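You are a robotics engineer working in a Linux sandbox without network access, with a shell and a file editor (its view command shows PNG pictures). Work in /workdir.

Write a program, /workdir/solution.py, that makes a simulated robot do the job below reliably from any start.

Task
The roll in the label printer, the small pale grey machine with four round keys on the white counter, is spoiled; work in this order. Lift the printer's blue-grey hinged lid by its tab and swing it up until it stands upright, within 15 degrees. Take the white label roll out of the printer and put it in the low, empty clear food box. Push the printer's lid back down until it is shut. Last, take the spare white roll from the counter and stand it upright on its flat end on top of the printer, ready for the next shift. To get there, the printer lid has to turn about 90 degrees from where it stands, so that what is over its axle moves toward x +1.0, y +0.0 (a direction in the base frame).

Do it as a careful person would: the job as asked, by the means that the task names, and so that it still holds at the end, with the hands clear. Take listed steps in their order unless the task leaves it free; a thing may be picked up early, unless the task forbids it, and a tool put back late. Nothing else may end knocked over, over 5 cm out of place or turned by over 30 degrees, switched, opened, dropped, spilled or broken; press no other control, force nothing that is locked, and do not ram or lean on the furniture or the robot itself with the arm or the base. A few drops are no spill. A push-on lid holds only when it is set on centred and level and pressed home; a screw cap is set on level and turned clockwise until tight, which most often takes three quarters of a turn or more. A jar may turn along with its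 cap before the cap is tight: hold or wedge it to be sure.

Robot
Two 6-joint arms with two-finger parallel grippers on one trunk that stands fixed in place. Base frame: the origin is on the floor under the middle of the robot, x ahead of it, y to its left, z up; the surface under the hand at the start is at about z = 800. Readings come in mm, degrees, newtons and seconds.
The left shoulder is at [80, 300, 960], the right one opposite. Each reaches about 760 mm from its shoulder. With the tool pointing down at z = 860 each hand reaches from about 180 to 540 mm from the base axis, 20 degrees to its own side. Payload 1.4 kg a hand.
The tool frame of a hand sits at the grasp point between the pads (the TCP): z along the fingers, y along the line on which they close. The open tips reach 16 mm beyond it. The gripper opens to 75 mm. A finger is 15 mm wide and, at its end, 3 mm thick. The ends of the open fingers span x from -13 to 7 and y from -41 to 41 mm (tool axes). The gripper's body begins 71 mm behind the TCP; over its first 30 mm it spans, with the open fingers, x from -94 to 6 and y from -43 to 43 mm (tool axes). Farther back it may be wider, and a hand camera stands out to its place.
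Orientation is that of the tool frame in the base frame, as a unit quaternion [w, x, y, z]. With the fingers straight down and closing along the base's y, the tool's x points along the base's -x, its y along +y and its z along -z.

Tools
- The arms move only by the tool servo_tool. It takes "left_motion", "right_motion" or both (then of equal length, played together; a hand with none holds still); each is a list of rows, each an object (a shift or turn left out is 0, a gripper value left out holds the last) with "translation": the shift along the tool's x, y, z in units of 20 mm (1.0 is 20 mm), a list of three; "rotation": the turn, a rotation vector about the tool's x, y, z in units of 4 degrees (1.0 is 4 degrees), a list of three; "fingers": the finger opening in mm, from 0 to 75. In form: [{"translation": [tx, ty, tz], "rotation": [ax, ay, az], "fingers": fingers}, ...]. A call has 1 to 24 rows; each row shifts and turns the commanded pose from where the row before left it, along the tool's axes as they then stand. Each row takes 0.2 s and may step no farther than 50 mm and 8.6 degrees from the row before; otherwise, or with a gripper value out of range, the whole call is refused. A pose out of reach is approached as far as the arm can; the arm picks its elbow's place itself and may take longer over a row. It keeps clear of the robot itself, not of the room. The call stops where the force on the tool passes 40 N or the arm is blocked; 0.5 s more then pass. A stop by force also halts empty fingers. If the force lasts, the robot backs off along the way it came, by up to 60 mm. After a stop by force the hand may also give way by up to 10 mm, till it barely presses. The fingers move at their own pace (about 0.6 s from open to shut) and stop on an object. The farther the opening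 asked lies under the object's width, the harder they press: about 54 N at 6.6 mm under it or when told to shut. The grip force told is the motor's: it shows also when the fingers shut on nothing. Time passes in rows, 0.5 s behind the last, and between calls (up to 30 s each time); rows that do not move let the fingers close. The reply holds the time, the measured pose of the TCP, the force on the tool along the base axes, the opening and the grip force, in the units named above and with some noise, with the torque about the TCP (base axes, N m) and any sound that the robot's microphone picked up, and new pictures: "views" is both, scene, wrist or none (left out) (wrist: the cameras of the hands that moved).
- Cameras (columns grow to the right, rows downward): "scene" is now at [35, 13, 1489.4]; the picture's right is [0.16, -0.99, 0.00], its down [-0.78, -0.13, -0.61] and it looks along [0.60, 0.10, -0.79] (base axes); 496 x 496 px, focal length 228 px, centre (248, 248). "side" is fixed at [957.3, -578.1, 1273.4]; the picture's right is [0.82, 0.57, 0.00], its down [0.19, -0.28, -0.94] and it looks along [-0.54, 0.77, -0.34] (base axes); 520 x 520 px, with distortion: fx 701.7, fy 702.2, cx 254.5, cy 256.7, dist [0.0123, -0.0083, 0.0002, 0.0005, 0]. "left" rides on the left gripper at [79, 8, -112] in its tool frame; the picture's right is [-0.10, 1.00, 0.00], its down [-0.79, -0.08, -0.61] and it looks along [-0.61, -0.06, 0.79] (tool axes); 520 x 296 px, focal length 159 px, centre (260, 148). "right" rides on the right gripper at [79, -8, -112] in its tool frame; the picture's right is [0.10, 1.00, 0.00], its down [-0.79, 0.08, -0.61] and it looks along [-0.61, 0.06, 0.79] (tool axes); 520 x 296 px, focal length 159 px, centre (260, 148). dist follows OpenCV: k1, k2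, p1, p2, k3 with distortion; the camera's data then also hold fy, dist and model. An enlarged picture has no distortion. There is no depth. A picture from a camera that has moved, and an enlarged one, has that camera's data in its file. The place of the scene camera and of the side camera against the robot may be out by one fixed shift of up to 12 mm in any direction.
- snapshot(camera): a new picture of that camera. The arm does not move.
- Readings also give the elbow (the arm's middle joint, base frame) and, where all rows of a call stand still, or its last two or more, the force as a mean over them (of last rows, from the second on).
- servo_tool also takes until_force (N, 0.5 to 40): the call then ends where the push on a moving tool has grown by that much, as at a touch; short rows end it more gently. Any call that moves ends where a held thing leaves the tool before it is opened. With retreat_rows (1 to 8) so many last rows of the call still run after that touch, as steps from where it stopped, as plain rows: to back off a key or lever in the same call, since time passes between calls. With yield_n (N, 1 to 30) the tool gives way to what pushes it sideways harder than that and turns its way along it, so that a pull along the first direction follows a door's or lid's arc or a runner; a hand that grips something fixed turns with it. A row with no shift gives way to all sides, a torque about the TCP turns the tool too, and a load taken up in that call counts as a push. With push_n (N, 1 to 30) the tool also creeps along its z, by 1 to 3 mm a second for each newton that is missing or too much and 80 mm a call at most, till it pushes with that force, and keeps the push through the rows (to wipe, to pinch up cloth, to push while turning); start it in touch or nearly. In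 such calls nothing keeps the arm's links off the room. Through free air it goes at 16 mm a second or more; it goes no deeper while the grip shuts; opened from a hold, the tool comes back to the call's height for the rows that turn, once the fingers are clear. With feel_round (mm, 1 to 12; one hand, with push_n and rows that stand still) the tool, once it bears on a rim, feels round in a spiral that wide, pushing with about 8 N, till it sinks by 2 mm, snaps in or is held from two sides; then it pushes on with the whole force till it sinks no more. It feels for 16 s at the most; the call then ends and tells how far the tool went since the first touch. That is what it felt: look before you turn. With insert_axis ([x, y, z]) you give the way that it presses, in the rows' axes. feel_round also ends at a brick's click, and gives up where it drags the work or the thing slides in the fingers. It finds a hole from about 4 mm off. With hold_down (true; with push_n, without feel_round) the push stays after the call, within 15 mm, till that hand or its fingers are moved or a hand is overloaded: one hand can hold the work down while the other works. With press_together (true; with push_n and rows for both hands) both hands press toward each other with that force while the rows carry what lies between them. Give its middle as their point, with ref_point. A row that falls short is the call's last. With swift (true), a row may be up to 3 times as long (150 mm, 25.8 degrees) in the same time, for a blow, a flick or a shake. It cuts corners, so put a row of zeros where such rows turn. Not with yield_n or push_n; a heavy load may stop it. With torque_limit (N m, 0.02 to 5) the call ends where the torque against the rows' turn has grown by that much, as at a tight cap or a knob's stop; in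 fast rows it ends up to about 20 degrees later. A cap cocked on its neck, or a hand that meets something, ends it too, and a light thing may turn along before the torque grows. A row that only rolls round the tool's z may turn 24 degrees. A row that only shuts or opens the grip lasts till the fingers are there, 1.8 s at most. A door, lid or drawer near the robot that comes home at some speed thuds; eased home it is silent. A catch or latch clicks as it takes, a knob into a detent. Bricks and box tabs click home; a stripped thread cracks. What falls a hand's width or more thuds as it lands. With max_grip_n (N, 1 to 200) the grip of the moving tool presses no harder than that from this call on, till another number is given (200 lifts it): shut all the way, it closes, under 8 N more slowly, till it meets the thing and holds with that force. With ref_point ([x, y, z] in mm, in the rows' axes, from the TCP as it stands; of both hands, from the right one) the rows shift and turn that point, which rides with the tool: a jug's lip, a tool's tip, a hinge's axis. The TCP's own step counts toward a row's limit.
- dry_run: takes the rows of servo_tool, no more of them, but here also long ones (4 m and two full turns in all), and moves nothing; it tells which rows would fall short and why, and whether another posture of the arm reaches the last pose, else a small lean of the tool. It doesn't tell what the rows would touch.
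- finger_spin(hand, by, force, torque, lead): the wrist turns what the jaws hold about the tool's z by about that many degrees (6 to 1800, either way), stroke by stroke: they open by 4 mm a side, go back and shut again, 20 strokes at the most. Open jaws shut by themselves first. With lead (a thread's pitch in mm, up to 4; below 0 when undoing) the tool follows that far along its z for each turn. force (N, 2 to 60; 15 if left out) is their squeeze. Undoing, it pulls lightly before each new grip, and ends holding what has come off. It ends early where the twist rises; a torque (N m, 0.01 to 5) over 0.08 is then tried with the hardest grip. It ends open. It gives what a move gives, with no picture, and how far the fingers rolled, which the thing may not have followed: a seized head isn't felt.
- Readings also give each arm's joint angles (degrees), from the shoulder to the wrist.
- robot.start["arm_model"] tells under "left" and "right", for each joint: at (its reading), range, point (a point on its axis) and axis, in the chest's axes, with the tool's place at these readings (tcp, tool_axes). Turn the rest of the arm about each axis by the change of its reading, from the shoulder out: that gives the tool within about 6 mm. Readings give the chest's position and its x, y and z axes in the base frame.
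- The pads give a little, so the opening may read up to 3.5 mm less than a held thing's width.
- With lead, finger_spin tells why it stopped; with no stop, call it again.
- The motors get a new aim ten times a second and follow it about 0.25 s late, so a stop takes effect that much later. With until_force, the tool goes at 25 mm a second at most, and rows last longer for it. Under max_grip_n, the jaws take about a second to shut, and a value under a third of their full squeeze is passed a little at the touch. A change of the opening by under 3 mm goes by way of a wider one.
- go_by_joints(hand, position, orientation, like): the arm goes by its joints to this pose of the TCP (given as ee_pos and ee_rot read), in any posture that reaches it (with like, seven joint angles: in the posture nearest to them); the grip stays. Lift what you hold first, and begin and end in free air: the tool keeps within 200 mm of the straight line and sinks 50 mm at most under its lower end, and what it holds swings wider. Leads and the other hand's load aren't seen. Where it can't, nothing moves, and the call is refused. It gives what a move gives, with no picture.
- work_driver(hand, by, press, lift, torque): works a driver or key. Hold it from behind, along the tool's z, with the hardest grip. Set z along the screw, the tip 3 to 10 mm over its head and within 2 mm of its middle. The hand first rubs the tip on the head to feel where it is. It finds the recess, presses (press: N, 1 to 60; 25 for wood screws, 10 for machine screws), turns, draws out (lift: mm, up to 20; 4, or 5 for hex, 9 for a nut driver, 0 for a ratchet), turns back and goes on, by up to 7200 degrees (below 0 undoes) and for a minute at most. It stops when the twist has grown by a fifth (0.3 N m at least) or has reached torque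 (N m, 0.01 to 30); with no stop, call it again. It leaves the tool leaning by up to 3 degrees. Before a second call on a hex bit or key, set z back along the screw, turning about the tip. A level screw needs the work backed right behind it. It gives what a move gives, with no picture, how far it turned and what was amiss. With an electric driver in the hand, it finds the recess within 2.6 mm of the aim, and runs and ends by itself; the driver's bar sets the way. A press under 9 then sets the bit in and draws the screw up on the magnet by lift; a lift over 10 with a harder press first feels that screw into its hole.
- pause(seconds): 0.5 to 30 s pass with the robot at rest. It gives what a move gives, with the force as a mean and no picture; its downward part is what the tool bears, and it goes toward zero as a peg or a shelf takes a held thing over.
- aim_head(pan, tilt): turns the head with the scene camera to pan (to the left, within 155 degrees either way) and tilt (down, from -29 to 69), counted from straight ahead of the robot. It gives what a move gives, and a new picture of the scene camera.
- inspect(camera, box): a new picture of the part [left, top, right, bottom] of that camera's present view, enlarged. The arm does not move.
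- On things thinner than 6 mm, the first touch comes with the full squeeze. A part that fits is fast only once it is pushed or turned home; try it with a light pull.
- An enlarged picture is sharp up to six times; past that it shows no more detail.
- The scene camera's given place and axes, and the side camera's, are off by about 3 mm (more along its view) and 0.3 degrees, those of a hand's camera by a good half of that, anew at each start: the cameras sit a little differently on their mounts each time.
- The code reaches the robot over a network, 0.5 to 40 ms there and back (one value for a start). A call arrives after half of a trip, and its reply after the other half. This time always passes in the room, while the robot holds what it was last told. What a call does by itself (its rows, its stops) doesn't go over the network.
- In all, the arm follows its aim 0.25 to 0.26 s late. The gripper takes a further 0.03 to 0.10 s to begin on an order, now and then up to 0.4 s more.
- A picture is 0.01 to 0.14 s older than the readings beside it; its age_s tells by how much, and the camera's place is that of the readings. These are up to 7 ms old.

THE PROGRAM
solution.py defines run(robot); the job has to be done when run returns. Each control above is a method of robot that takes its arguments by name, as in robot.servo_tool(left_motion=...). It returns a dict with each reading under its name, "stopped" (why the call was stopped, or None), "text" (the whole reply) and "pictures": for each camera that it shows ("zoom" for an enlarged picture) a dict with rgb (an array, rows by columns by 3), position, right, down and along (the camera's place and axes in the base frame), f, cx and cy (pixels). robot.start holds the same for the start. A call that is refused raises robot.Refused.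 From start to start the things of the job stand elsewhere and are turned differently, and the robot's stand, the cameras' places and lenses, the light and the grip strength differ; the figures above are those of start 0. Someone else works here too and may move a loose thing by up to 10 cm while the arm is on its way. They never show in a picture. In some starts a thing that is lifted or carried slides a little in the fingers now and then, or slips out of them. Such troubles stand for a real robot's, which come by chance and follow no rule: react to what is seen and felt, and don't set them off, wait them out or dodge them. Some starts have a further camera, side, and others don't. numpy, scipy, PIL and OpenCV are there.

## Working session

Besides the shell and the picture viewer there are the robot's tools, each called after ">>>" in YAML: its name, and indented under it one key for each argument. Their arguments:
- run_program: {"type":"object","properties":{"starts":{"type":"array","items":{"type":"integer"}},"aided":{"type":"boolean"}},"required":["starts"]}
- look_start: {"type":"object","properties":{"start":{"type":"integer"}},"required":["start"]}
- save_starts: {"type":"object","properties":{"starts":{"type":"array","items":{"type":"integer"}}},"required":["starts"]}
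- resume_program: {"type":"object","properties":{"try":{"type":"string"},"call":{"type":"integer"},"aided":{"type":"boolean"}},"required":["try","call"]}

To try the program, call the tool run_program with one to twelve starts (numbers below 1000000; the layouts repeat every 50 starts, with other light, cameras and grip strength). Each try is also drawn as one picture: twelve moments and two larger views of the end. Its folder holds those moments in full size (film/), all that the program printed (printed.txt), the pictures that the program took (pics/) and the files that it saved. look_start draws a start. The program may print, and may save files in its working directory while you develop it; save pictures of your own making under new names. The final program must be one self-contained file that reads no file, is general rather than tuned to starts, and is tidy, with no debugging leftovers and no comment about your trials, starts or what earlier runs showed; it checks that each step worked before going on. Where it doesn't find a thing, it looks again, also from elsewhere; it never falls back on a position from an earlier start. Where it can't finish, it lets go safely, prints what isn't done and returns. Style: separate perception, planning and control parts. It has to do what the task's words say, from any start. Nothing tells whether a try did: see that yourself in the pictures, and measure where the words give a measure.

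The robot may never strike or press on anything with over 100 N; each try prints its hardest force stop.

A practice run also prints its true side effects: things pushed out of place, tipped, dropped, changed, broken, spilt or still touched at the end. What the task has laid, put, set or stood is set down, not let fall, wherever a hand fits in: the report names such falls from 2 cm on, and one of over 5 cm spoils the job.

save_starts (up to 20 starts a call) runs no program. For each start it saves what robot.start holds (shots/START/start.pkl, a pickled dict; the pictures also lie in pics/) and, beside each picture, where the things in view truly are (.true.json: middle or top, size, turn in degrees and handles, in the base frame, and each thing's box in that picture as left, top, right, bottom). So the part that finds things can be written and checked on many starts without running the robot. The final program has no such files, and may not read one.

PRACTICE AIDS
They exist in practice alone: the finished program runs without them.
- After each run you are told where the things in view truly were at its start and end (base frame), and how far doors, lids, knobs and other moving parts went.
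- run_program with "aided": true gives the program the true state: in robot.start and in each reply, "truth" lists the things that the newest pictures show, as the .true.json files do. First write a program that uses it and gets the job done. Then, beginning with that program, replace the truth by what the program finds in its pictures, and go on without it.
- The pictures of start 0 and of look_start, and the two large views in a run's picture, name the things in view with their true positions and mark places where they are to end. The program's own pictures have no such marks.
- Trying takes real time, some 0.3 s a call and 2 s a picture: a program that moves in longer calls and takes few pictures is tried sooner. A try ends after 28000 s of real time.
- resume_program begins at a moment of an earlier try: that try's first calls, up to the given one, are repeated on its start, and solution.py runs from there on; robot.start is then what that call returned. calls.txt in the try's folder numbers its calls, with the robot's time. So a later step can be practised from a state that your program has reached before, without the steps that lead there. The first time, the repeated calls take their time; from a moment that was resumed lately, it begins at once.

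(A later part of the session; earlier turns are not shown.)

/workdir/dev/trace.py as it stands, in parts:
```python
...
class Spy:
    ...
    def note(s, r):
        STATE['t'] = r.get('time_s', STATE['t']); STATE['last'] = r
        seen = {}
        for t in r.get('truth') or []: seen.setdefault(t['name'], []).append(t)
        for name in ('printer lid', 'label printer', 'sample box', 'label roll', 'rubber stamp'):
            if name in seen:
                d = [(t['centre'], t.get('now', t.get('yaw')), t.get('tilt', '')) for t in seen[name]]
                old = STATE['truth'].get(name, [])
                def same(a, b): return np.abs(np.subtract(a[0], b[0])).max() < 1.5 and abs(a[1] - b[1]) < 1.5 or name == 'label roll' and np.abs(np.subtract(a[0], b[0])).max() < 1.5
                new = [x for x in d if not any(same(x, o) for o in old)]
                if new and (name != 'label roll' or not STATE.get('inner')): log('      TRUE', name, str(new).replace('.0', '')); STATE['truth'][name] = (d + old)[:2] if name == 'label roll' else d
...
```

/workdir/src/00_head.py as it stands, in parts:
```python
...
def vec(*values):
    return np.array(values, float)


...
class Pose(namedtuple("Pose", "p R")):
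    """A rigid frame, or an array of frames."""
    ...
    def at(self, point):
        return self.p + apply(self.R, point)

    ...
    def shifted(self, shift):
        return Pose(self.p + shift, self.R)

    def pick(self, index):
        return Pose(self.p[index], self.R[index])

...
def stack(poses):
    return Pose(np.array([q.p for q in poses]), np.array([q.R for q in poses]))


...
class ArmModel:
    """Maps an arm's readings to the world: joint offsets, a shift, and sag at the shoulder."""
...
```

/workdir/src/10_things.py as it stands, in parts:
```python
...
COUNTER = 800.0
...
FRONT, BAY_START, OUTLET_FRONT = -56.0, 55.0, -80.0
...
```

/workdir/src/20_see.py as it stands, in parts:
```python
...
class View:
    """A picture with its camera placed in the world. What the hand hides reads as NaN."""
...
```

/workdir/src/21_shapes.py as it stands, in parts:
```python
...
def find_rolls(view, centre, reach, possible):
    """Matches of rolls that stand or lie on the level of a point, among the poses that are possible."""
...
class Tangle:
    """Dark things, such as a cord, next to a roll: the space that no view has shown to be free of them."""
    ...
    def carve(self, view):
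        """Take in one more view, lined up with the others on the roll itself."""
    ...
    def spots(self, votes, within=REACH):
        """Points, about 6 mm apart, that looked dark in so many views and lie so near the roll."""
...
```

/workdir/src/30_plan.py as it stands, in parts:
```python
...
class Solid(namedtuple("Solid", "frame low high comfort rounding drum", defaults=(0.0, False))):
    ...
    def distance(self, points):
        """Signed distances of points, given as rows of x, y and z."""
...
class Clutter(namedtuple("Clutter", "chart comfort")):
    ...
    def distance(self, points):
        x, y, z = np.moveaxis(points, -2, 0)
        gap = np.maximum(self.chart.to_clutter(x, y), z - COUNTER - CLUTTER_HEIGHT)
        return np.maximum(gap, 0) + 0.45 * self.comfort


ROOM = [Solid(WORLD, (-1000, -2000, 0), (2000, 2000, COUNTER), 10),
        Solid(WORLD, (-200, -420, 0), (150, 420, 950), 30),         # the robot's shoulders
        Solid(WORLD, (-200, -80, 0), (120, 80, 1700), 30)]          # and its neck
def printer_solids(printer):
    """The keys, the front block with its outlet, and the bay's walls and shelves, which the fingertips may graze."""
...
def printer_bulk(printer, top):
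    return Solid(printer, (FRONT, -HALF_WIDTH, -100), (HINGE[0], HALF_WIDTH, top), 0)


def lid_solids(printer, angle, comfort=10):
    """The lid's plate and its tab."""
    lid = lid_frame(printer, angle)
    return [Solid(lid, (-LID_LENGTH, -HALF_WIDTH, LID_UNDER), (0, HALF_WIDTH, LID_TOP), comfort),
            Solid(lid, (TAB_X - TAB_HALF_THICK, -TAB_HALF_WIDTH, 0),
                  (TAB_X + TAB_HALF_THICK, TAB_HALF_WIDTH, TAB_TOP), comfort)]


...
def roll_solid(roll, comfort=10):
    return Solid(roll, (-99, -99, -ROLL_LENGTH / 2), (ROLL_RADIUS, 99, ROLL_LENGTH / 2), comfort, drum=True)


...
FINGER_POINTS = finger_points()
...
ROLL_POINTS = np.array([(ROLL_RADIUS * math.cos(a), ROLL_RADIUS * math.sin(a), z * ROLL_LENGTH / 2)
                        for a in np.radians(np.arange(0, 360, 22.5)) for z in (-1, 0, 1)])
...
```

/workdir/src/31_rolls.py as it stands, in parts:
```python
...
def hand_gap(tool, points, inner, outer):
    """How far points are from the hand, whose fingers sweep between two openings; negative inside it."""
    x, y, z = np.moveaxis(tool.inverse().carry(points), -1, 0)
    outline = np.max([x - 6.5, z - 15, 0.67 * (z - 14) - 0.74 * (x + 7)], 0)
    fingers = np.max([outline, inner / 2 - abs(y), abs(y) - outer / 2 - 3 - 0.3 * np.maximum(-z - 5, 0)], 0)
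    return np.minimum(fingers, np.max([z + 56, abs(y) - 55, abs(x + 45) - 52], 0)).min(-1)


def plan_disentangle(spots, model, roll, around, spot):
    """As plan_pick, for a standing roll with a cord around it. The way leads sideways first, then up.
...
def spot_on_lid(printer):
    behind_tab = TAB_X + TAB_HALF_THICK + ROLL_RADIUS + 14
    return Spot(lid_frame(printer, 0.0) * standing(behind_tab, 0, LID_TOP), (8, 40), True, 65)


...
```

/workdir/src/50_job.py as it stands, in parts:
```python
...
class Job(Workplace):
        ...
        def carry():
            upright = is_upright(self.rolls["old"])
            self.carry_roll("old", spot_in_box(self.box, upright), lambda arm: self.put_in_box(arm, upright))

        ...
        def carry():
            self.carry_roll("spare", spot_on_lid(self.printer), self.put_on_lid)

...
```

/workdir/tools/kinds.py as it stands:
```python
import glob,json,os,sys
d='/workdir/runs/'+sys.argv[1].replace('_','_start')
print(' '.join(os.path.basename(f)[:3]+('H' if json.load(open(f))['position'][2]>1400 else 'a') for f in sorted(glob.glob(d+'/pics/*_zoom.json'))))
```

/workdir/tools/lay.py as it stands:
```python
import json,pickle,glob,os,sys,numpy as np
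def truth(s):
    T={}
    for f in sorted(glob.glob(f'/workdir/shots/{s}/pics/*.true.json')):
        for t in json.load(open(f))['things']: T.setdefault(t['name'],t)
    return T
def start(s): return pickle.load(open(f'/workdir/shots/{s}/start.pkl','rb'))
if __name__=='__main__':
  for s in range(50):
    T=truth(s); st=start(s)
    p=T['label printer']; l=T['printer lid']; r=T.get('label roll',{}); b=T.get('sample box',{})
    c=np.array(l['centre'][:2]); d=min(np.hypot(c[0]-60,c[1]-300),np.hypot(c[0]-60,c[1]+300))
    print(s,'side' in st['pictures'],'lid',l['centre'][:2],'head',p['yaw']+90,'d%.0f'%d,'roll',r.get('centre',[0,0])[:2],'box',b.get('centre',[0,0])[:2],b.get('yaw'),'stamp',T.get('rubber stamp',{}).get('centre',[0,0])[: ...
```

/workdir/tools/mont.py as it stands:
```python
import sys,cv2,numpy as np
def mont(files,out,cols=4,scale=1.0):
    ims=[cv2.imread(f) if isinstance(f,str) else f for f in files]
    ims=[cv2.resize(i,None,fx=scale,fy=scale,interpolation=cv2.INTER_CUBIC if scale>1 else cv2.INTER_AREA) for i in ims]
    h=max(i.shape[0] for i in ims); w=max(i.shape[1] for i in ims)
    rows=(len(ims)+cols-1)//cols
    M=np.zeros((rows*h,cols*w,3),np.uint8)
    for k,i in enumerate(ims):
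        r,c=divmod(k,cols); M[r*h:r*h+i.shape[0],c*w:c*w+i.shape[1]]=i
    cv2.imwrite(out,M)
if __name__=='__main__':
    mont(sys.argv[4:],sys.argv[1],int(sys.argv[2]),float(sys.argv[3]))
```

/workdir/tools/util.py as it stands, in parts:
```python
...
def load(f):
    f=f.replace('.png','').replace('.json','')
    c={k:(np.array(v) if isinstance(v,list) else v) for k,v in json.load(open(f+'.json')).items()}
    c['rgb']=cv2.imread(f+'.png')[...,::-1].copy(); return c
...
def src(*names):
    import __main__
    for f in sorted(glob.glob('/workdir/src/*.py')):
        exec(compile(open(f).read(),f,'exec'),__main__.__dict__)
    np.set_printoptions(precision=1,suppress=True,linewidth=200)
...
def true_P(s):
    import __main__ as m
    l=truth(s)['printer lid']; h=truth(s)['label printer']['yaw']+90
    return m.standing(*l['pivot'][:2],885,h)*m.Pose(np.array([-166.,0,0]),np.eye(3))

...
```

View /workdir/view/a.png

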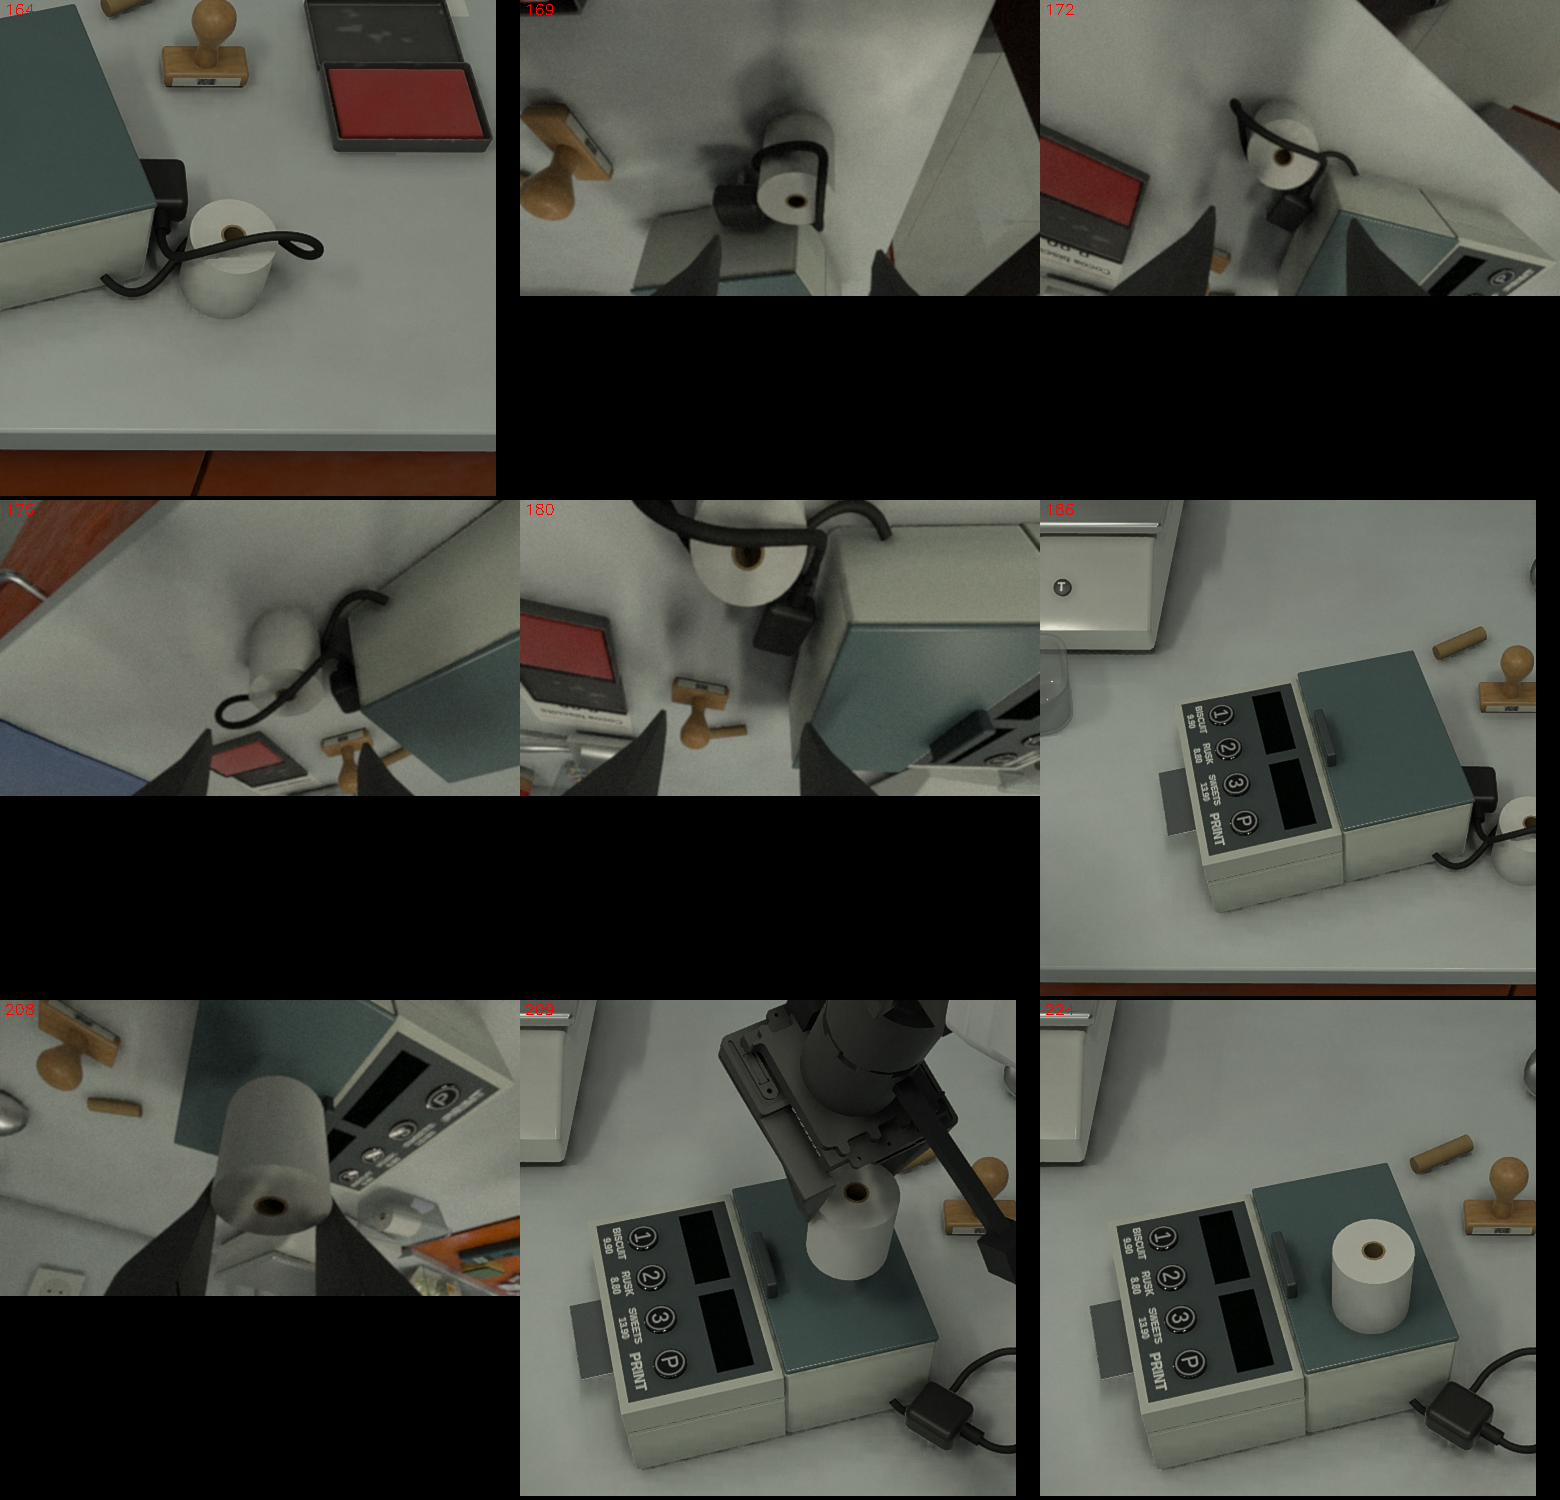

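```bash
cd /workdir && ls runs/035_start1149; cat tools/t_dis.py tools/t_tangle.py; grep -n "class Tangle" -A48 src/21_shapes.py; for r in 019_49 019_99 025_349 028_1049 030_1099; do echo $r; python3 tools/kinds.py $r | tail -c 330; cat runs/${r/_/_start}/printed.txt | tail -8 | cut -c1-200; done
```

```text
calls.txt
film
film.png
pics
printed.txt
solution.py
exec(open('/workdir/tools/util.py').read()); src()
import time
rows=[]
for s in (49,44):
    S,roll,P=pickle.load(open(f'/tmp/cloud{s}.pkl','rb')); roll=Pose(*roll); P=Pose(*P)
    for side in SIDES:
        m=ArmModel(side); t=time.time()
        plan,hold=plan_disentangle(S,m,roll,ROOM+printer_solids(P)+lid_solids(P,0.0),spot_on_lid(P))
        way=stack(plan.legs[0]); tool=way.pick([-1])
        print(s,side,len(S),round(plan.strain,2),round(plan.cost,2),plan.values,round(time.time()-t,1))
        print('  pinch',hand_gap(tool,S,-75,75),'in',hand_gap(way,S,75,75),'out',hand_gap(way,S,54,54),'roll',roll_solid(way*hold.roll).distance(S.T).min(-1))
    ims=[]
    for a,b in ((1,0),(0,2),(1,2)):
        im=np.full((400,500,3),255,np.uint8)
        px=lambda p:(int(250+2*(p[a]-roll.p[a])*(-1 if a==1 else 1)),int(200+(b==2)*100-2*(p[b]-roll.p[b])))
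        for p in roll.carry(ROLL_POINTS): cv2.circle(im,px(p),2,(0,160,0),-1)
        for p in S: cv2.circle(im,px(p),4,(int(255-(p[2]-800)*2.8),0,int((p[2]-800)*2.8)),-1)
        for sg in (1,-1):
            for p in plan.legs[0][-1].carry((FINGER_POINTS+37.5*Y)*vec(1,sg,1)): cv2.circle(im,px(p),1,(0,0,0),-1)
        for p in way.p: cv2.circle(im,px(p),3,(0,200,255),-1)
        ims.append(im)
    rows.append(np.hstack(ims))
cv2.imwrite('/workdir/view/a.png',np.vstack(rows))
exec(open('/workdir/tools/util.py').read()); src()
cases=eval(sys.argv[1])
ims=[]
for run,nums in cases:
    s=int(run.split('_')[1]); d=f'/workdir/runs/{run.replace("_","_start")}/pics/'
    P=true_P(s%50); v=View(load(d+f'{nums[0]:03d}_zoom'))
    c=v.camera; ray=c.R@vec((248-v.centre[0])/v.focal,(248-v.centre[1])/v.focal,1)
    ctr=c.p+ray*(COUNTER+30-c.p[2])/ray[2]; ctr[2]=COUNTER
    m=max(find_rolls(v,ctr,40,lambda r:abs(r.R[:,2,2])>.9),key=lambda m:m.score); roll=m.pose
    im=canvas(v,1); txt=[]
    for CH,col,r in ((9,(0,0,255),3),(0.7,(255,0,0),2)):
        views=[View(load(d+f'{n:03d}_zoom')) for n in nums]
        t=Tangle(roll, roll_solid(roll), printer_bulk(P, 4)._replace(rounding=3))
        t.carve(views[0]); n=len(t.spots(1,28))
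        for w in views[1:]: t.carve(w)
        S=t.spots(2); txt.append(f'{n}/{len(S)}')
        for p in views[0].project(S): cv2.circle(im,tuple(int(a) for a in p),r,col,-1)
    print(run,txt,flush=True)
    im=cv2.resize(im,(310,310),interpolation=cv2.INTER_AREA); cv2.putText(im,run+' '+' '.join(txt),(4,14),0,.5,(0,0,255)); ims.append(im)
while len(ims)%5: ims.append(0*ims[0])
cv2.imwrite(sys.argv[2],np.vstack([np.hstack(ims[i:i+5]) for i in range(0,len(ims),5)]))
292:class Tangle:
293-    """Dark things, such as a cord, next to a roll: the space that no view has shown to be free of them."""
294-
295-    REACH = 55.0
296-
297-    def __init__(self, roll, chart, *blinds):
298-        """Blinds are solids that nothing can be in or be seen through; the first is the roll's."""
299-        steps = np.arange(-90, 91, 2.5)
300-        points = foot_of(roll) + points_of(*np.meshgrid(steps, steps, steps[steps > 6])).reshape(-1, 3)
301-        distances = np.array([blind.distance(points.T) for blind in blinds])
302-        self.roll, self.blinds = roll, blinds
303-        self.points = points[(distances[0] < self.REACH) & (distances.min(0) > 1.5) & (points[:, 0] > chart.edge)]
304-        self.votes = np.zeros(len(self.points), int)
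305-
306-    def carve(self, view):
307-        """Take in one more view, lined up with the others on the roll itself."""
308-        match, scale = fit_roll(view, self.roll, (6, 6, 3, 0, 0, 0)), view.pixels_per_mm(self.roll.p)
309-        if match.score < KNOWN:
310-            return
311-        view.camera = view.camera.shifted(self.roll.p - match.pose.p)
312-        dark = cv2.dilate(np.float32(Matcher(view, 0.6 * scale).shade > 0.72), disc(1.2 * scale))
313-        view.hide(self.roll.carry(ROLL_POINTS * vec(0.4, 0.4, 1))[2::3])
314-        seen = view.sample(np.where(view.hidden, np.float32(np.nan), dark), view.project(self.points))
315-        rays = self.points[:, :, None] + np.arange(0, 120, 6) * unit(view.camera.p - self.points)[:, :, None]
316-        in_sight = np.min([blind.distance(rays).min(-1) for blind in self.blinds], 0) > 0
317-        left = ~(in_sight & (seen < 0.5))
318-        self.points, self.votes = self.points[left], (self.votes + (in_sight & (seen >= 0.5)))[left]
319-
320-    def spots(self, votes, within=REACH):
321-        """Points, about 6 mm apart, that looked dark in so many views and lie so near the roll."""
322-        points = self.points[(self.votes >= votes) & (self.blinds[0].distance(self.points.T) < within)]
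323-        cell = np.unique(points // 7, axis=0, return_inverse=True)[1].ravel()
324-        counts = np.bincount(cell)
325-        return np.stack([np.bincount(cell, column) / counts for column in points.T], -1)[counts > 2]
326-
327-
019_49
008H 009H 010H 011H 013H 014H 015H 016H 018H 019H 023a 027a 031a 038a 042a 046a 050H 054a 056H 074H 075H 076H 077H 078H 083a 085H 103a 116H 117H 118H 119H 120H 121H 122H 123H 124H 126H 127H 128H 132a 136H 152H 168H 169H 170H 172H 173H 174H 175H 176H 177H 178H 179H 180H 185a 188a 191a 196a 215a 216H 231H 232H 233H 234H 235H 236H
Done.
019_99
007H 008H 009H 010H 011H 013H 014H 015H 016H 018H 019H 023a 027a 031a 038a 042a 046a 050H 054a 056H 074H 075H 079a 081H 097a 110H 111H 112H 113H 114H 115H 116H 117H 118H 120H 121H 122H 126a 130H 131H 132H 153H 167H 168H 169H 170H 171H 172H 173H 174H 175H 180a 183a 186a 192a 209a 210H 222H 223H 224H
Done.
025_349
124H 125H 127H 131a 135H 151H 164H 165H 167H 168H 169H 170H 171H 172H 173H 174H 175H 176H 181a 184a 187a 193a 210H 211H 212H 213H 214H 215H 216H 221a 224a 227a 232a 250H 251H 252H 253H 254H 255H 256H 260a 263a 267a 269H 274a 289a 290H 302H 303H 304H 305H 306H 307H 308H 312a 316a 319a 323a 337a 338H 350H 351H 352H 353H 354H 355H
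Looking again: the right hand closed to 63 mm instead of 54 mm.
Looking again: the right hand closed to 58 mm instead of 54 mm.
Looking again: the printer is not where it was.
Done.
028_1049
007H 008H 009H 010H 011H 012H 014H 015H 016H 020a 024a 028a 035a 039a 043a 047H 051a 053H 073H 074H 078a 081H 098a 100H 113H 114H 115H 116H 117H 118H 119H 121H 122H 127a 131H 148H 161H 162H 163H 164H 165H 170a 173a 176a 181a 198a 199H 212H 213H 214H
Done.
030_1099
025a 029a 036a 040a 044a 048H 052a 055H 075H 076H 080a 083H 099a 102H 117H 118H 119H 120H 121H 126a 130H 146H 160H 161H 162H 163H 164H 168a 172a 175a 180a 200H 201H 202H 203H 207a 211a 214a 219a 235H 236H 238H 239H 240H 241H 242H 243H 247a 250a 254a 256H 262a 284H 285H 286H 287H 291a 294a 297a 300H 305a 322a 323H 337H 338H 339H
Looking again: the right hand closed to 58 mm instead of 54 mm.
Looking again: the right hand closed to 58 mm instead of 54 mm.
Looking again: the left hand closed to 60 mm instead of 54 mm.
Done.
```

```bash
cd /workdir && cat src/40_ctl.py; sed -n 1,125p src/30_plan.py
```

```text
# ======================================================================================
# Control
# ======================================================================================

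ROW_SHIFT, ROW_TURN, ROWS_PER_CALL = 20.0, 4.0, 24
FREE_STEP, CARRY_STEP, NEAR_STEP, FINE_STEP = 30.0, 18.0, 8.0, 4.0
MOST_LEAD = vec(4, 4, 4, 15, 6, 4)
HEAD_TILT = 52.0


def spread_out(start, waypoints, step):
    """Poses along straight lines through the waypoints, no farther apart than a step."""
    poses = []
    for end in waypoints:
        distance, angle = start.gap(end)
        count = max(1, math.ceil(max(distance / step, angle / min(7.0, 1.0 + step / 4))))
        poses += [start.toward(end, k / count) for k in range(1, count + 1)]
        start = end
    return poses


class Head:
    """The scene camera."""

    def __init__(self, robot):
        self.robot, self.correction, self.picture, self.pan = robot, WORLD, None, None

    def aim(self, pan):
        if pan != self.pan:
            self.pan, self.picture = pan, self.robot.aim_head(pan=pan, tilt=HEAD_TILT)["pictures"]["scene"]

    def look(self, points):
        """An enlarged picture of these points."""
        box = View(self.picture, self.correction).box_around(points)
        return View(self.robot.inspect(camera="scene", box=box)["pictures"]["zoom"], self.correction)


class Arm:
    """Moves one arm through world poses and keeps its latest readings."""

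    def __init__(self, robot, side):
        self.robot, self.side, self.model = robot, side, ArmModel(side)
        self.reply = robot.start
        self.first_reading = self.reading()
        self.command = self.reading()       # the servo's own aim, in the readings' frame
        self.aim = self.pose()              # where the tool should be, in the world
        self.trim = np.zeros(3)             # lead of the command that makes up for friction
        self.opening = OPEN
        self.hold = None                    # how it holds a roll
        self.way_out = []                   # poses that lead back to free air

    def value(self, name):
        return self.reply[f"{self.side}_{name}"]

    def reading(self):
        w, x, y, z = self.value("ee_rot")
        return Pose(vec(*self.value("ee_pos")), Rotation.from_quat([x, y, z, w]).as_matrix())

    def pose(self):
        return self.model.to_world(self.reading())

    def width(self):
        return self.value("grip_width")

    def holds(self, width):
        return -4.5 < self.width() - width < 2.5

    def _send(self, commands, fingers=None, **options):
        """Run commanded poses, one a row. Returns why the arm stopped, if it did."""
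        for first in range(0, len(commands), ROWS_PER_CALL):
            rows = []
            for command in commands[first:first + ROWS_PER_CALL]:
                step = self.command.inverse() * command
                rows.append({"translation": (step.p / ROW_SHIFT).tolist(),
                             "rotation": (rotvec_of(step.R) / ROW_TURN).tolist()})
                if fingers is not None:
                    rows[-1]["fingers"] = float(fingers)
                self.command = command
            self.reply = self.robot.servo_tool(**{f"{self.side}_motion": rows}, **options)
            if self.reply["stopped"] or "out of reach" in self.reply["text"]:
                self.command, self.aim, self.trim = self.reading(), self.pose(), np.zeros(3)
                return self.reply["stopped"] or "out of reach"
        return None

    def follow(self, waypoints, step=FREE_STEP, **options):
        """Move through world poses. Returns why the arm stopped early, if it did."""
        targets = [within_reach(self.side, self.model.to_reading(pose).shifted(self.trim)) for pose in waypoints]
        self.aim = waypoints[-1]
        return self._send(spread_out(self.command, targets, step), **options)

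    def move(self, waypoints, step=FREE_STEP, **options):
        """Move through world poses where nothing should be in the way."""
        stopped = self.follow(waypoints, step, **options)
        if stopped:
            raise Trouble(f"the {self.side} arm was stopped: {stopped}")

    def settle(self, tolerance=1.8, tries=2):
        """Lead the command until the soft joints have brought the tool to its aim."""
        for _ in range(tries):
            miss = self.aim.p - self.pose().p
            if np.linalg.norm(miss) < tolerance:
                break
            self.trim = np.clip(self.trim + miss, -10, 10)
            self.move([self.aim, self.aim], FINE_STEP)

    def enter(self, way, touch=False):
        """Follow a way into a tight place, correcting as it goes, but not once it is in touch."""
        for k, pose in enumerate(way[1:], 1):
            self.way_out = way[:k][::-1]
            self.move([pose], NEAR_STEP)
            if k < len(way) - 1 or not touch:
                self.settle(tries=2 if k == len(way) - 2 else 1)

    def leave(self):
        way, self.way_out, self.trim = self.way_out, self.way_out[-1:], np.zeros(3)
        if way:
            self.move(way, NEAR_STEP)
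        self.way_out = []

    def haul(self, waypoints):
        """Take a load through poses, then lead each joint by as much as it lags, up to a limit."""
        self.move(waypoints, FINE_STEP)
        goal, lead = self.model.joints(self.aim)[0], np.zeros(6)
        for _ in range(4):
            if self.pose().gap(waypoints[-1])[0] < 5:
                break
            lead = np.clip(lead + 0.8 * (goal - inverse(self.side, self.reading())[0]), -MOST_LEAD, MOST_LEAD)
            led = within_reach(self.side, forward(self.side, goal + lead))
            if self._send(spread_out(self.command, [led], FINE_STEP)):
                break

    def relax(self):
        """Stop pushing against whatever the hand touches."""
        self.trim = np.zeros(3)
        self.move([self.pose()], FINE_STEP)

    def set_fingers(self, opening, rows=4, **options):
        if opening != self.opening:
            self.opening = opening
            self._send([self.command] * rows, opening, **options)

    def grip(self, force, width):
        """Shut the fingers with a limited force on something of a known width."""
        self.set_fingers(0.0, 7, max_grip_n=force)
        if not self.holds(width):
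            raise Trouble(f"the {self.side} hand closed to {self.width():.0f} mm instead of {width:.0f} mm")

    def learn(self, in_tool, in_world, covariance):
        self.model.learn(self.reading(), in_tool, in_world, covariance)
        self.aim = self.model.to_world(self.command.shifted(-self.trim))

    def look(self, points):
        """An enlarged picture of these points by the hand camera, with the hand masked."""
        self._send([self.command] * 2)
        tool = self.pose()
        box = View(self.robot.start["pictures"][self.side], tool * self.first_reading.inverse()).box_around(points)
        view = View(self.robot.inspect(camera=self.side, box=box)["pictures"]["zoom"], tool * self.reading().inverse())
        for solid in hand_solids(self.width()):
            view.hide(tool.carry(solid))
        return view


# ======================================================================================
# Planning
# ======================================================================================

# ---- What is in the way ----

class Solid(namedtuple("Solid", "frame low high comfort rounding drum", defaults=(0.0, False))):
    """A block, or a drum about z, and the distance that the hand likes to keep from it."""

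    def distance(self, points):
        """Signed distances of points, given as rows of x, y and z."""
        back = np.swapaxes(self.frame.R, -1, -2).astype(np.float32)
        x, y, z = np.moveaxis(back @ (points - self.frame.p[..., None].astype(np.float32)), -2, 0)
        local = (np.sqrt(x * x + y * y), 0.0, z) if self.drum else (x, y, z)
        a, b, c = (np.maximum(float(lo) - v, v - float(hi)) for v, lo, hi in zip(local, self.low, self.high))
        outside = np.sqrt(np.maximum(a, 0) ** 2 + np.maximum(b, 0) ** 2 + np.maximum(c, 0) ** 2)
        return outside + np.minimum(np.maximum(np.maximum(a, b), c), 0) - self.rounding


class Clutter(namedtuple("Clutter", "chart comfort")):
    """Unknown things on the counter. They may be flat, so they deter the hand but never bar it."""

    def distance(self, points):
        x, y, z = np.moveaxis(points, -2, 0)
        gap = np.maximum(self.chart.to_clutter(x, y), z - COUNTER - CLUTTER_HEIGHT)
        return np.maximum(gap, 0) + 0.45 * self.comfort


ROOM = [Solid(WORLD, (-1000, -2000, 0), (2000, 2000, COUNTER), 10),
        Solid(WORLD, (-200, -420, 0), (150, 420, 950), 30),         # the robot's shoulders
        Solid(WORLD, (-200, -80, 0), (120, 80, 1700), 30)]          # and its neck


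def printer_solids(printer):
    """The keys, the front block with its outlet, and the bay's walls and shelves, which the fingertips may graze."""
    back, side, foot = HINGE[0], HALF_WIDTH, COUNTER - PANEL_HEIGHT - 30
    blocks = [((KEY_X - 11, -68, -20), (KEY_X + 11, 68, KEY_TOP), 12),
              ((FRONT, -side, foot), (BAY_FRONT, side, 0), 6),
              ((OUTLET_FRONT, -45, foot), (FRONT, 45, -25), 8),
              ((BAY_BACK, -side, foot), (back, side, 0), 6),
              ((BAY_START, BAY_SIDE, foot), (back, side, 0), 6),
              ((BAY_START, -side, foot), (back, -BAY_SIDE, 0), 6),
              ((BAY_START, SHELF_EDGE, foot), (back, side, SHELF_TOP - 2), 3),
              ((BAY_START, -side, foot), (back, -SHELF_EDGE, SHELF_TOP - 2), 3),
              ((BAY_START, -side, foot), (back, side, BAY_FLOOR), 3)]
    return [Solid(printer, *block) for block in blocks]


def printer_bulk(printer, top):
    return Solid(printer, (FRONT, -HALF_WIDTH, -100), (HINGE[0], HALF_WIDTH, top), 0)


def lid_solids(printer, angle, comfort=10):
    """The lid's plate and its tab."""
    lid = lid_frame(printer, angle)
    return [Solid(lid, (-LID_LENGTH, -HALF_WIDTH, LID_UNDER), (0, HALF_WIDTH, LID_TOP), comfort),
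            Solid(lid, (TAB_X - TAB_HALF_THICK, -TAB_HALF_WIDTH, 0),
                  (TAB_X + TAB_HALF_THICK, TAB_HALF_WIDTH, TAB_TOP), comfort)]


def box_solids(box, comfort=7):
    """The four leaning walls."""
    walls = []
    for heading in (0, 90, 180, 270):
        across, along = (0, 1) if heading % 180 == 0 else (1, 0)
        lean = math.degrees(math.atan2(BOX_MOUTH[across] - BOX_FOOT[across], BOX_MOUTH[2]))
        frame = box * standing(0, 0, 0, heading) * Pose(BOX_FOOT[across] * X, about(Y, lean))
        walls.append(Solid(frame, (0, -BOX_RIM[along], -20), (5, BOX_RIM[along], BOX_RIM[2] + 1), comfort))
    return walls


def roll_solid(roll, comfort=10):
    return Solid(roll, (-99, -99, -ROLL_LENGTH / 2), (ROLL_RADIUS, 99, ROLL_LENGTH / 2), comfort, drum=True)


def arm_solids(model, tool):
    """The other arm, with its tool at a pose."""
    joints = skeleton(model.side, model.joints(tool)[0])[0] + model.errors[6:9]
    solids = [Solid(tool, (-96, -55, -90), (7, 55, -50), 25), Solid(tool, (-60, -42, -50), (7, 42, -10), 25),
              Solid(tool, (-44, 0, -190), (-44, 0, -90), 25, 32), Solid(tool, (0, 0, -128), (87, 0, -128), 25, 20)]
    for start, end in zip(joints[1:], joints[2:]):
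        link = Pose(start, Rotation.align_vectors(end - start, Z)[0].as_matrix())
        solids.append(Solid(link, (0, 0, 0), (0, 0, np.linalg.norm(end - start)), 30, 50))
    return solids


# ---- The shape of the hand and of what it holds ----

def finger_points():
    """Points on the finger at the +y side when shut: the edges of both faces, and the inner face."""
    corners = np.array(FINGER_OUTLINE[-2:] + FINGER_OUTLINE[:-4], float)
    points = [(x, 0, z) for z in range(-50, 10, 10) for x in range(-4, z - 10, -14)]
    for gap, share in ((6, 0), (11, 1)):
        for a, b in zip(corners, corners[1:]):
            steps = np.linspace(0, 1, math.ceil(np.linalg.norm(b - a) / gap), endpoint=False)
            points += [(x, share * thick, z) for x, z, thick in a + steps[:, None] * (b - a)]
    return np.array(points)


FINGER_POINTS = finger_points()
HAND_BALLS = np.array(
    [(x, y, -78, 16) for x in (-84, -58, -32, -6) for y in (-32, -11, 11, 32)]
    + [(-44, 0, z, 32) for z in (-105, -135, -165)] + [(x, 0, -131, 10) for x in (5, 30, 55)]
    + [(87, y, -123, 17) for y in (-8, 8)], float)
ROLL_POINTS = np.array([(ROLL_RADIUS * math.cos(a), ROLL_RADIUS * math.sin(a), z * ROLL_LENGTH / 2)
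                        for a in np.radians(np.arange(0, 360, 22.5)) for z in (-1, 0, 1)])

# A stretch of motion: tool poses (samples by steps), the fingers' opening, what to keep clear of,
# and the frame of a held roll in the tool.
Leg = namedtuple("Leg", "poses opening solids held", defaults=(None,))
Plan = namedtuple("Plan", "side values legs strain cost")


def lack(room, comfort):
    """0 where there is comfortable room, 1 where there is none, and more beyond that."""
    return np.maximum(0, 1 - room / comfort)


def reach_strain(model, leg):
    return lack(model.freedom(leg.poses), 8)


def contact_strain(model, leg):
    poses = leg.poses
    if not leg.solids:
```

```bash
cd /workdir && cat > tools/t_cloud.py <<'EOF'
exec(open('/workdir/tools/util.py').read()); src()
cases=eval(sys.argv[1])
rows=[]
for run,nums in cases:
    s=int(run.split('_')[1]); d=f'/workdir/runs/{run.replace("_","_start")}/pics/'
    P=true_P(s%50); v=View(load(d+f'{nums[0]:03d}_zoom'))
    c=v.camera; ray=c.R@vec((248-v.centre[0])/v.focal,(248-v.centre[1])/v.focal,1)
    ctr=c.p+ray*(COUNTER+30-c.p[2])/ray[2]; ctr[2]=COUNTER
    m=max(find_rolls(v,ctr,40,lambda r:abs(r.R[:,2,2])>.9),key=lambda m:m.score); roll=m.pose
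    tr=np.array([t for t in [truth(s%50)['label roll']['centre']]][0],float); 
    views=[View(load(d+f'{n:03d}_zoom')) for n in nums]
    shift=vec(tr[0],tr[1],roll.p[2])-roll.p
    if np.linalg.norm(shift)<15:
        roll=roll.shifted(shift); views[0].camera=views[0].camera.shifted(shift)
    t=Tangle(roll, namedtuple('C','edge')(truth(s%50)['ink pad']['centre'][0]-272), roll_solid(roll), printer_bulk(P, 4)._replace(rounding=3))
    for w in views: t.carve(w)
    S=t.spots(2); print(run,len(S),roll.p,shift)
    pickle.dump((S,tuple(roll),tuple(P)),open(f'/tmp/cloud_{run}.pkl','wb'))
    ims=[]
    for a,b in ((1,0),(0,2),(1,2)):
        im=np.full((330,500,3),255,np.uint8)
        px=lambda p:(int(250+2*(p[a]-roll.p[a])*(-1 if a==1 else 1)),int(165+(b==2)*60-2*(p[b]-roll.p[b])))
        for p in roll.carry(ROLL_POINTS): cv2.circle(im,px(p),2,(0,160,0),-1)
        if b==0:
            cv2.polylines(im,[np.array([px(P.at(vec(x,y,0))) for x,y in ((FRONT,-85),(166,-85),(166,85),(FRONT,85))])],True,(0,0,0))
        for p in S[np.argsort(S[:,2])]: cv2.circle(im,px(p),4,(int(255-(p[2]-800)*2.8),0,int((p[2]-800)*2.8)),-1)
        cv2.putText(im,run+' '+'xyz'[a]+'xyz'[b],(4,14),0,.5,(0,0,255))
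        ims.append(im)
    rows.append(np.hstack(ims))
cv2.imwrite('/workdir/view/a.png',np.vstack(rows))
EOF
python3 tools/t_cloud.py "[('035_1149',[164,169,172,175]),('030_1099',[164,168,172,175]),('028_1049',[165,170,173,176])]"
```

```text
035_1149 597 [ 423.  -134.   829.1] [-6.1  8.7  0. ]
030_1099 546 [ 423.  -134.   827.7] [4.  5.5 0. ]
028_1049 572 [ 423.  -134.   831.2] [-4.1 -4.9  0. ]
```

View /workdir/view/a.png

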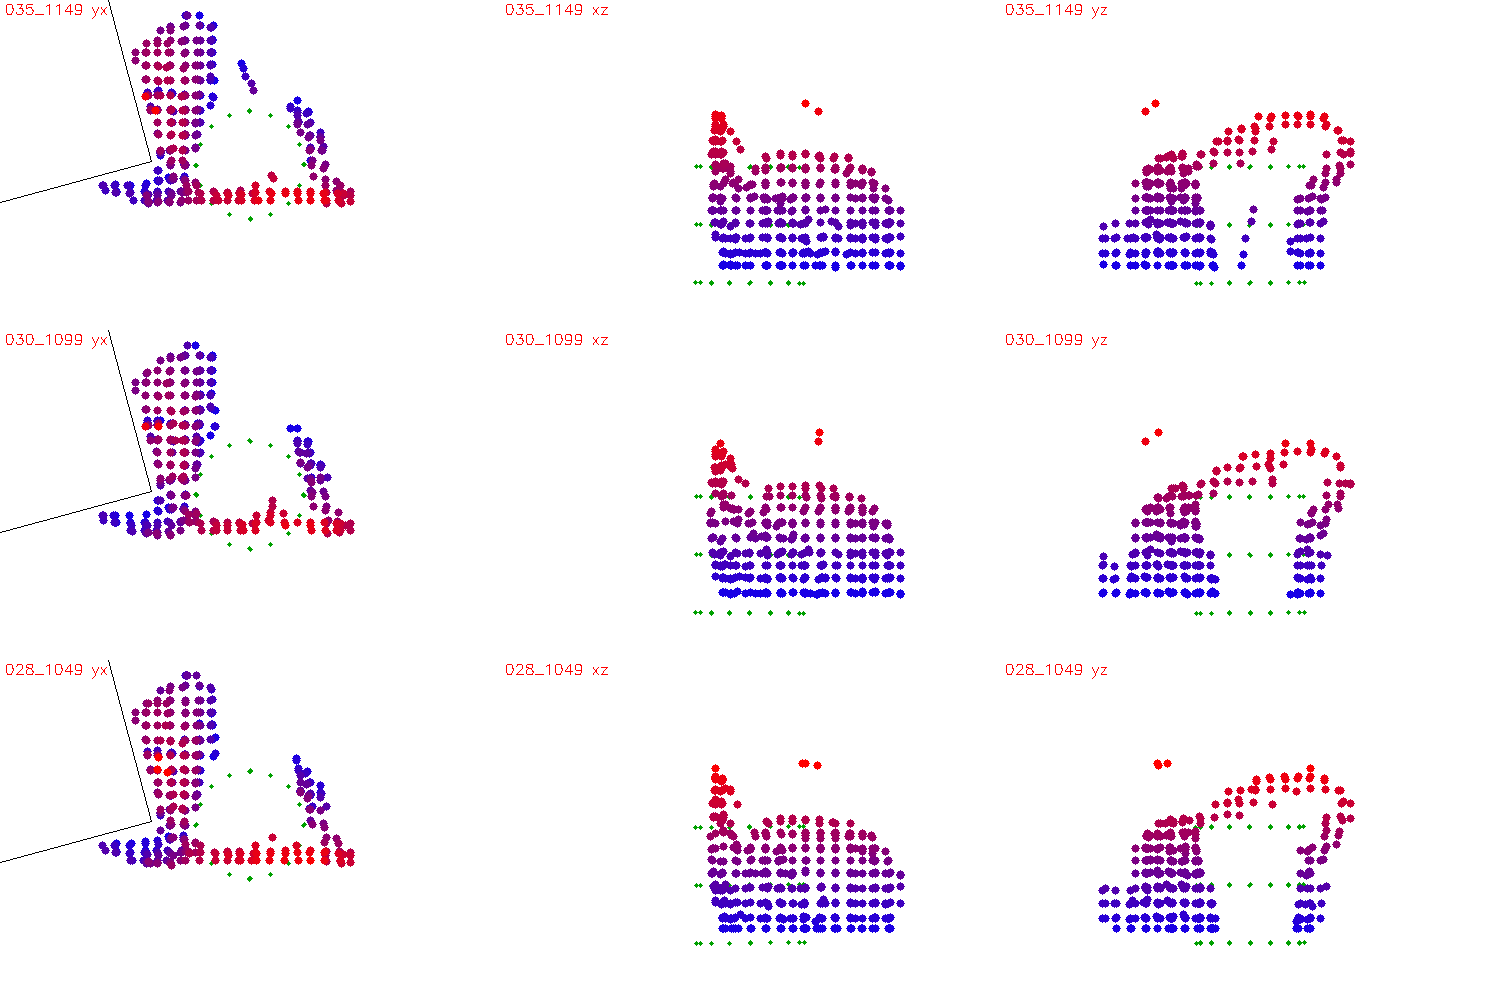

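```bash
cd /workdir && sed -n 125,175p src/30_plan.py; cat > tools/t_dis.py <<'EOF'
exec(open('/workdir/tools/util.py').read()); src()
import time
rows=[]; side=sys.argv[1]
for s in sys.argv[3:]:
    S,roll,P=pickle.load(open(f'/tmp/cloud_{s}.pkl','rb')); roll=Pose(*roll); P=Pose(*P)
    m=ArmModel(side); t=time.time()
    plan,hold,opening=plan_disentangle(S,m,roll,ROOM+printer_solids(P)+lid_solids(P,0.0),spot_on_lid(P))
    way=stack(plan.legs[0]); tool=way.pick([-1])
    print(s,side,len(S),round(plan.strain,2),round(plan.cost,2),plan.values,round(time.time()-t,1))
    print('  z',tool.R[0,:,2]*10,'y',tool.R[0,:,1]*10,'out',way.p[2]-way.p[-1])
    print('  pinch',hand_gap(tool,S,-opening,opening),'in',hand_gap(way,S,opening,opening),'out',hand_gap(way,S,54,54),'roll',roll_solid(way*hold.roll).distance(S.T).min(-1))
    ims=[]
    for a,b in ((1,0),(0,2),(1,2)):
        im=np.full((330,500,3),255,np.uint8)
        px=lambda p:(int(250+2*(p[a]-roll.p[a])*(-1 if a==1 else 1)),int(165+(b==2)*60-2*(p[b]-roll.p[b])))
        for p in roll.carry(ROLL_POINTS): cv2.circle(im,px(p),2,(0,160,0),-1)
        for p in S[np.argsort(S[:,2])]: cv2.circle(im,px(p),4,(int(255-(p[2]-800)*2.8),0,int((p[2]-800)*2.8)),-1)
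        for sg in (1,-1):
            for p in plan.legs[0][-1].carry((FINGER_POINTS+opening/2*Y)*vec(1,sg,1)): cv2.circle(im,px(p),1,(0,0,0),-1)
        for p in way.p: cv2.circle(im,px(p),3,(0,200,255),-1)
        ims.append(im)
    rows.append(np.hstack(ims))
cv2.imwrite(sys.argv[2],np.vstack(rows))
EOF
(python3 tools/t_dis.py right view/a.png 035_1149 030_1099 028_1049 > /tmp/r.txt & python3 tools/t_dis.py left view/b.png 035_1149 030_1099 028_1049 > /tmp/l.txt; wait); cat /tmp/r.txt /tmp/l.txt
```

```text
    if not leg.solids:
        return np.zeros(poses.p.shape[:-1])
    fingers = FINGER_POINTS + np.reshape(leg.opening, (-1, 1, 1, 1)) / 2 * Y
    elbow, wrist, hand = np.moveaxis(skeleton(model.side, model.joints(poses)[0])[0][..., 1:, :], -2, 0)
    links = np.stack([hand, wrist, 0.75 * wrist + 0.25 * elbow, 0.5 * (wrist + elbow)], -2) + model.errors[6:9]
    parts = [(poses.carry(fingers), 0), (poses.carry(fingers * vec(1, -1, 1)), 0),
             (poses.carry(HAND_BALLS[:, :3]), HAND_BALLS[:, 3]), (links, vec(55, 45, 40, 40))]
    if leg.held is not None:
        parts.append(((poses * leg.held).carry(ROLL_POINTS), 0))
    points = np.swapaxes(np.concatenate([p for p, _ in parts], -2), -1, -2).astype(np.float32, order="C")
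    radii = np.concatenate([np.broadcast_to(r, p.shape[-2]) for p, r in parts]).astype(np.float32)
    return np.max([lack((solid.distance(points) - radii).min(-1), solid.comfort) for solid in leg.solids], 0)


def search(model, propose, bounds, guess=None):
    """The values within bounds for which the proposed motion strains least.

    propose(*values) takes columns of samples and returns legs, further strains and a penalty.
    A plan can be carried out if its strain is under 1.
    """
    random, (low, high) = np.random.default_rng(0), np.array(bounds, float).T
    everything = (reach_strain, contact_strain)

    def rate(samples, checks):
        legs, strains, penalty = propose(*samples.T[..., None])
        strains = list(strains) + [check(model, leg) for leg in legs for check in checks]
        worst = np.array([s.max(-1) for s in strains])
        cost = (worst ** 2 + 5 * np.maximum(worst - 0.85, 0)).sum(0) + 0.5 * sum((s ** 2).mean(-1) for s in strains)
        return cost + penalty[:, 0], worst.max(0), legs

    def fittest(samples, count, checks):
        costs = np.concatenate([rate(part, checks)[0] for part in np.array_split(samples, len(samples) // 300 + 1)])
        return samples[np.argsort(costs)[:count]]

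    best = np.array([low if guess is None else guess], float)
    if guess is None or rate(best, everything)[0][0] > 0.1:
        reachable = fittest(random.uniform(low, high, (1000 * len(low), len(low))), 70 * len(low), (reach_strain,))
        best = fittest(np.concatenate([best, reachable]), 40, everything)
        for keep in np.geomspace(30, 5, len(low) + 2).astype(int):
            first, second, third = best[random.integers(len(best), size=(3, 150))]
            noise = random.normal(size=first.shape) * (high - low) * 0.15 ** random.uniform(1, 2.6, (150, 1))
            children = np.clip(first + random.uniform(0, 0.7, (150, 1)) * (second - third) + noise, low, high)
            best = fittest(np.concatenate([best, children]), keep, everything)
    cost, strain, legs = rate(best[:1], everything)
    return Plan(model.side, best[0], [unstack(leg.poses.pick(0)) for leg in legs], strain[0], cost[0])


def cheapest(plans):
    return min(plans, key=lambda plan: plan.cost)


035_1149 right 597 0.58 8.89 [  27.8   24.    -4.5   16.7 -177.5   64.5    2.7  -21.5  -72.    -0.8  -29.2    0.9] 21.6
  z [ 4.6  0.6 -8.8] y [-1.4  9.9 -0. ] out [27.5  5.  58.7]
  pinch [-7.7] in [23.6 14.2  4.8  1.9  2.1 -0.5 -1.1 -1.3] out [23.6 14.2 12.1 10.5  2.2  1.1  0.2 -2.2] roll [12.   5.2  1.7 -2.2 -3.5 -8.  -7.9  1.7]
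030_1099 right 546 0.39 7.47 [ 27.6  24.   -4.7  19.8  15.5  13.4  -1.6 -25.  -83.5  -0.6 -27.1   1. ] 19.9
  z [ 4.6  0.4 -8.9] y [-0.8 10.  -0. ] out [-59.3 -21.9  15.1]
  pinch [-7.8] in [45.5 27.  18.9  5.5 -1.  -0.9 -3.6 -1.5] out [45.5 27.  18.9  2.7 -1.4 -3.5 -3.9 -2.7] roll [15.7 15.7 16.5  6.  -0.5 -0.5 -0.6  1.6]
028_1049 right 572 0.12 7.23 [ 26.6  24.   -4.1  27.    9.8   9.7  -0.7 -23.  -65.3  -0.7 -27.8   1.3] 20.0
  z [ 4.5 -0.2 -8.9] y [ 0.4 10.  -0. ] out [-63.5  -8.3  11. ]
  pinch [-8.] in [44.8 31.7 22.5  7.7 -1.9 -2.4 -2.4 -2.7] out [44.8 31.7 22.5  5.8 -0.9 -1.3 -2.2 -4.1] roll [19.  19.  21.1  7.4 -0.1  1.1  0.1  1.8]
035_1149 left 597 0.78 9.33 [ 29.8  23.7  -5.2 -48.7   5.3   8.2  -7.9 -14.   83.   -0.7 -17.9   0.8] 20.9
  z [ 5.  -0.1 -8.7] y [ 0.2 10.  -0. ] out [-64.2  -4.4   9.3]
  pinch [-8.6] in [47.9 31.5 23.9  7.4 -0.6 -1.7 -2.7 -3.7] out [47.9 31.1 23.8  7.1 -0.7 -1.4 -2.4 -3.4] roll [19.7 19.7 21.2  6.1 -2.9 -1.1 -0.2  1.7]
030_1099 left 546 0.45 9.49 [ 33.5  24.   -5.9 -51.9  -0.2  12.8  -5.7 -33.5  11.1  -0.3 -39.3   0.8] 19.3
  z [ 5.5  0.2 -8.3] y [-0.3 10.  -0. ] out [-63.4  -1.8  14.4]
  pinch [-9.5] in [48.  28.9 23.9  7.  -0.7 -1.9 -4.3 -5.1] out [48.  28.9 23.9  7.1 -2.6 -3.1 -3.1 -3. ] roll [18.9 18.9 19.4  4.9 -0.3 -2.9 -0.9  1.6]
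028_1049 left 572 0.31 10.53 [ 59.9   8.8   6.  -56.   21.5  17.6   3.    1.3 -52.2  -0.6  30.8   1.3] 19.0
  z [ 8.6  0.9 -5. ] y [-1.   9.9 -0. ] out [-55.  -28.5  19.7]
  pinch [-13.3] in [37.5 26.3 28.4 15.6  6.1 -2.3 -3.4 -5.4] out [37.5 26.3 28.4 15.6  5.1 -1.6 -4.4 -3.9] roll [10.6 10.6 11.   1.2 -1.6 -1.1  0.8  1.8]
```

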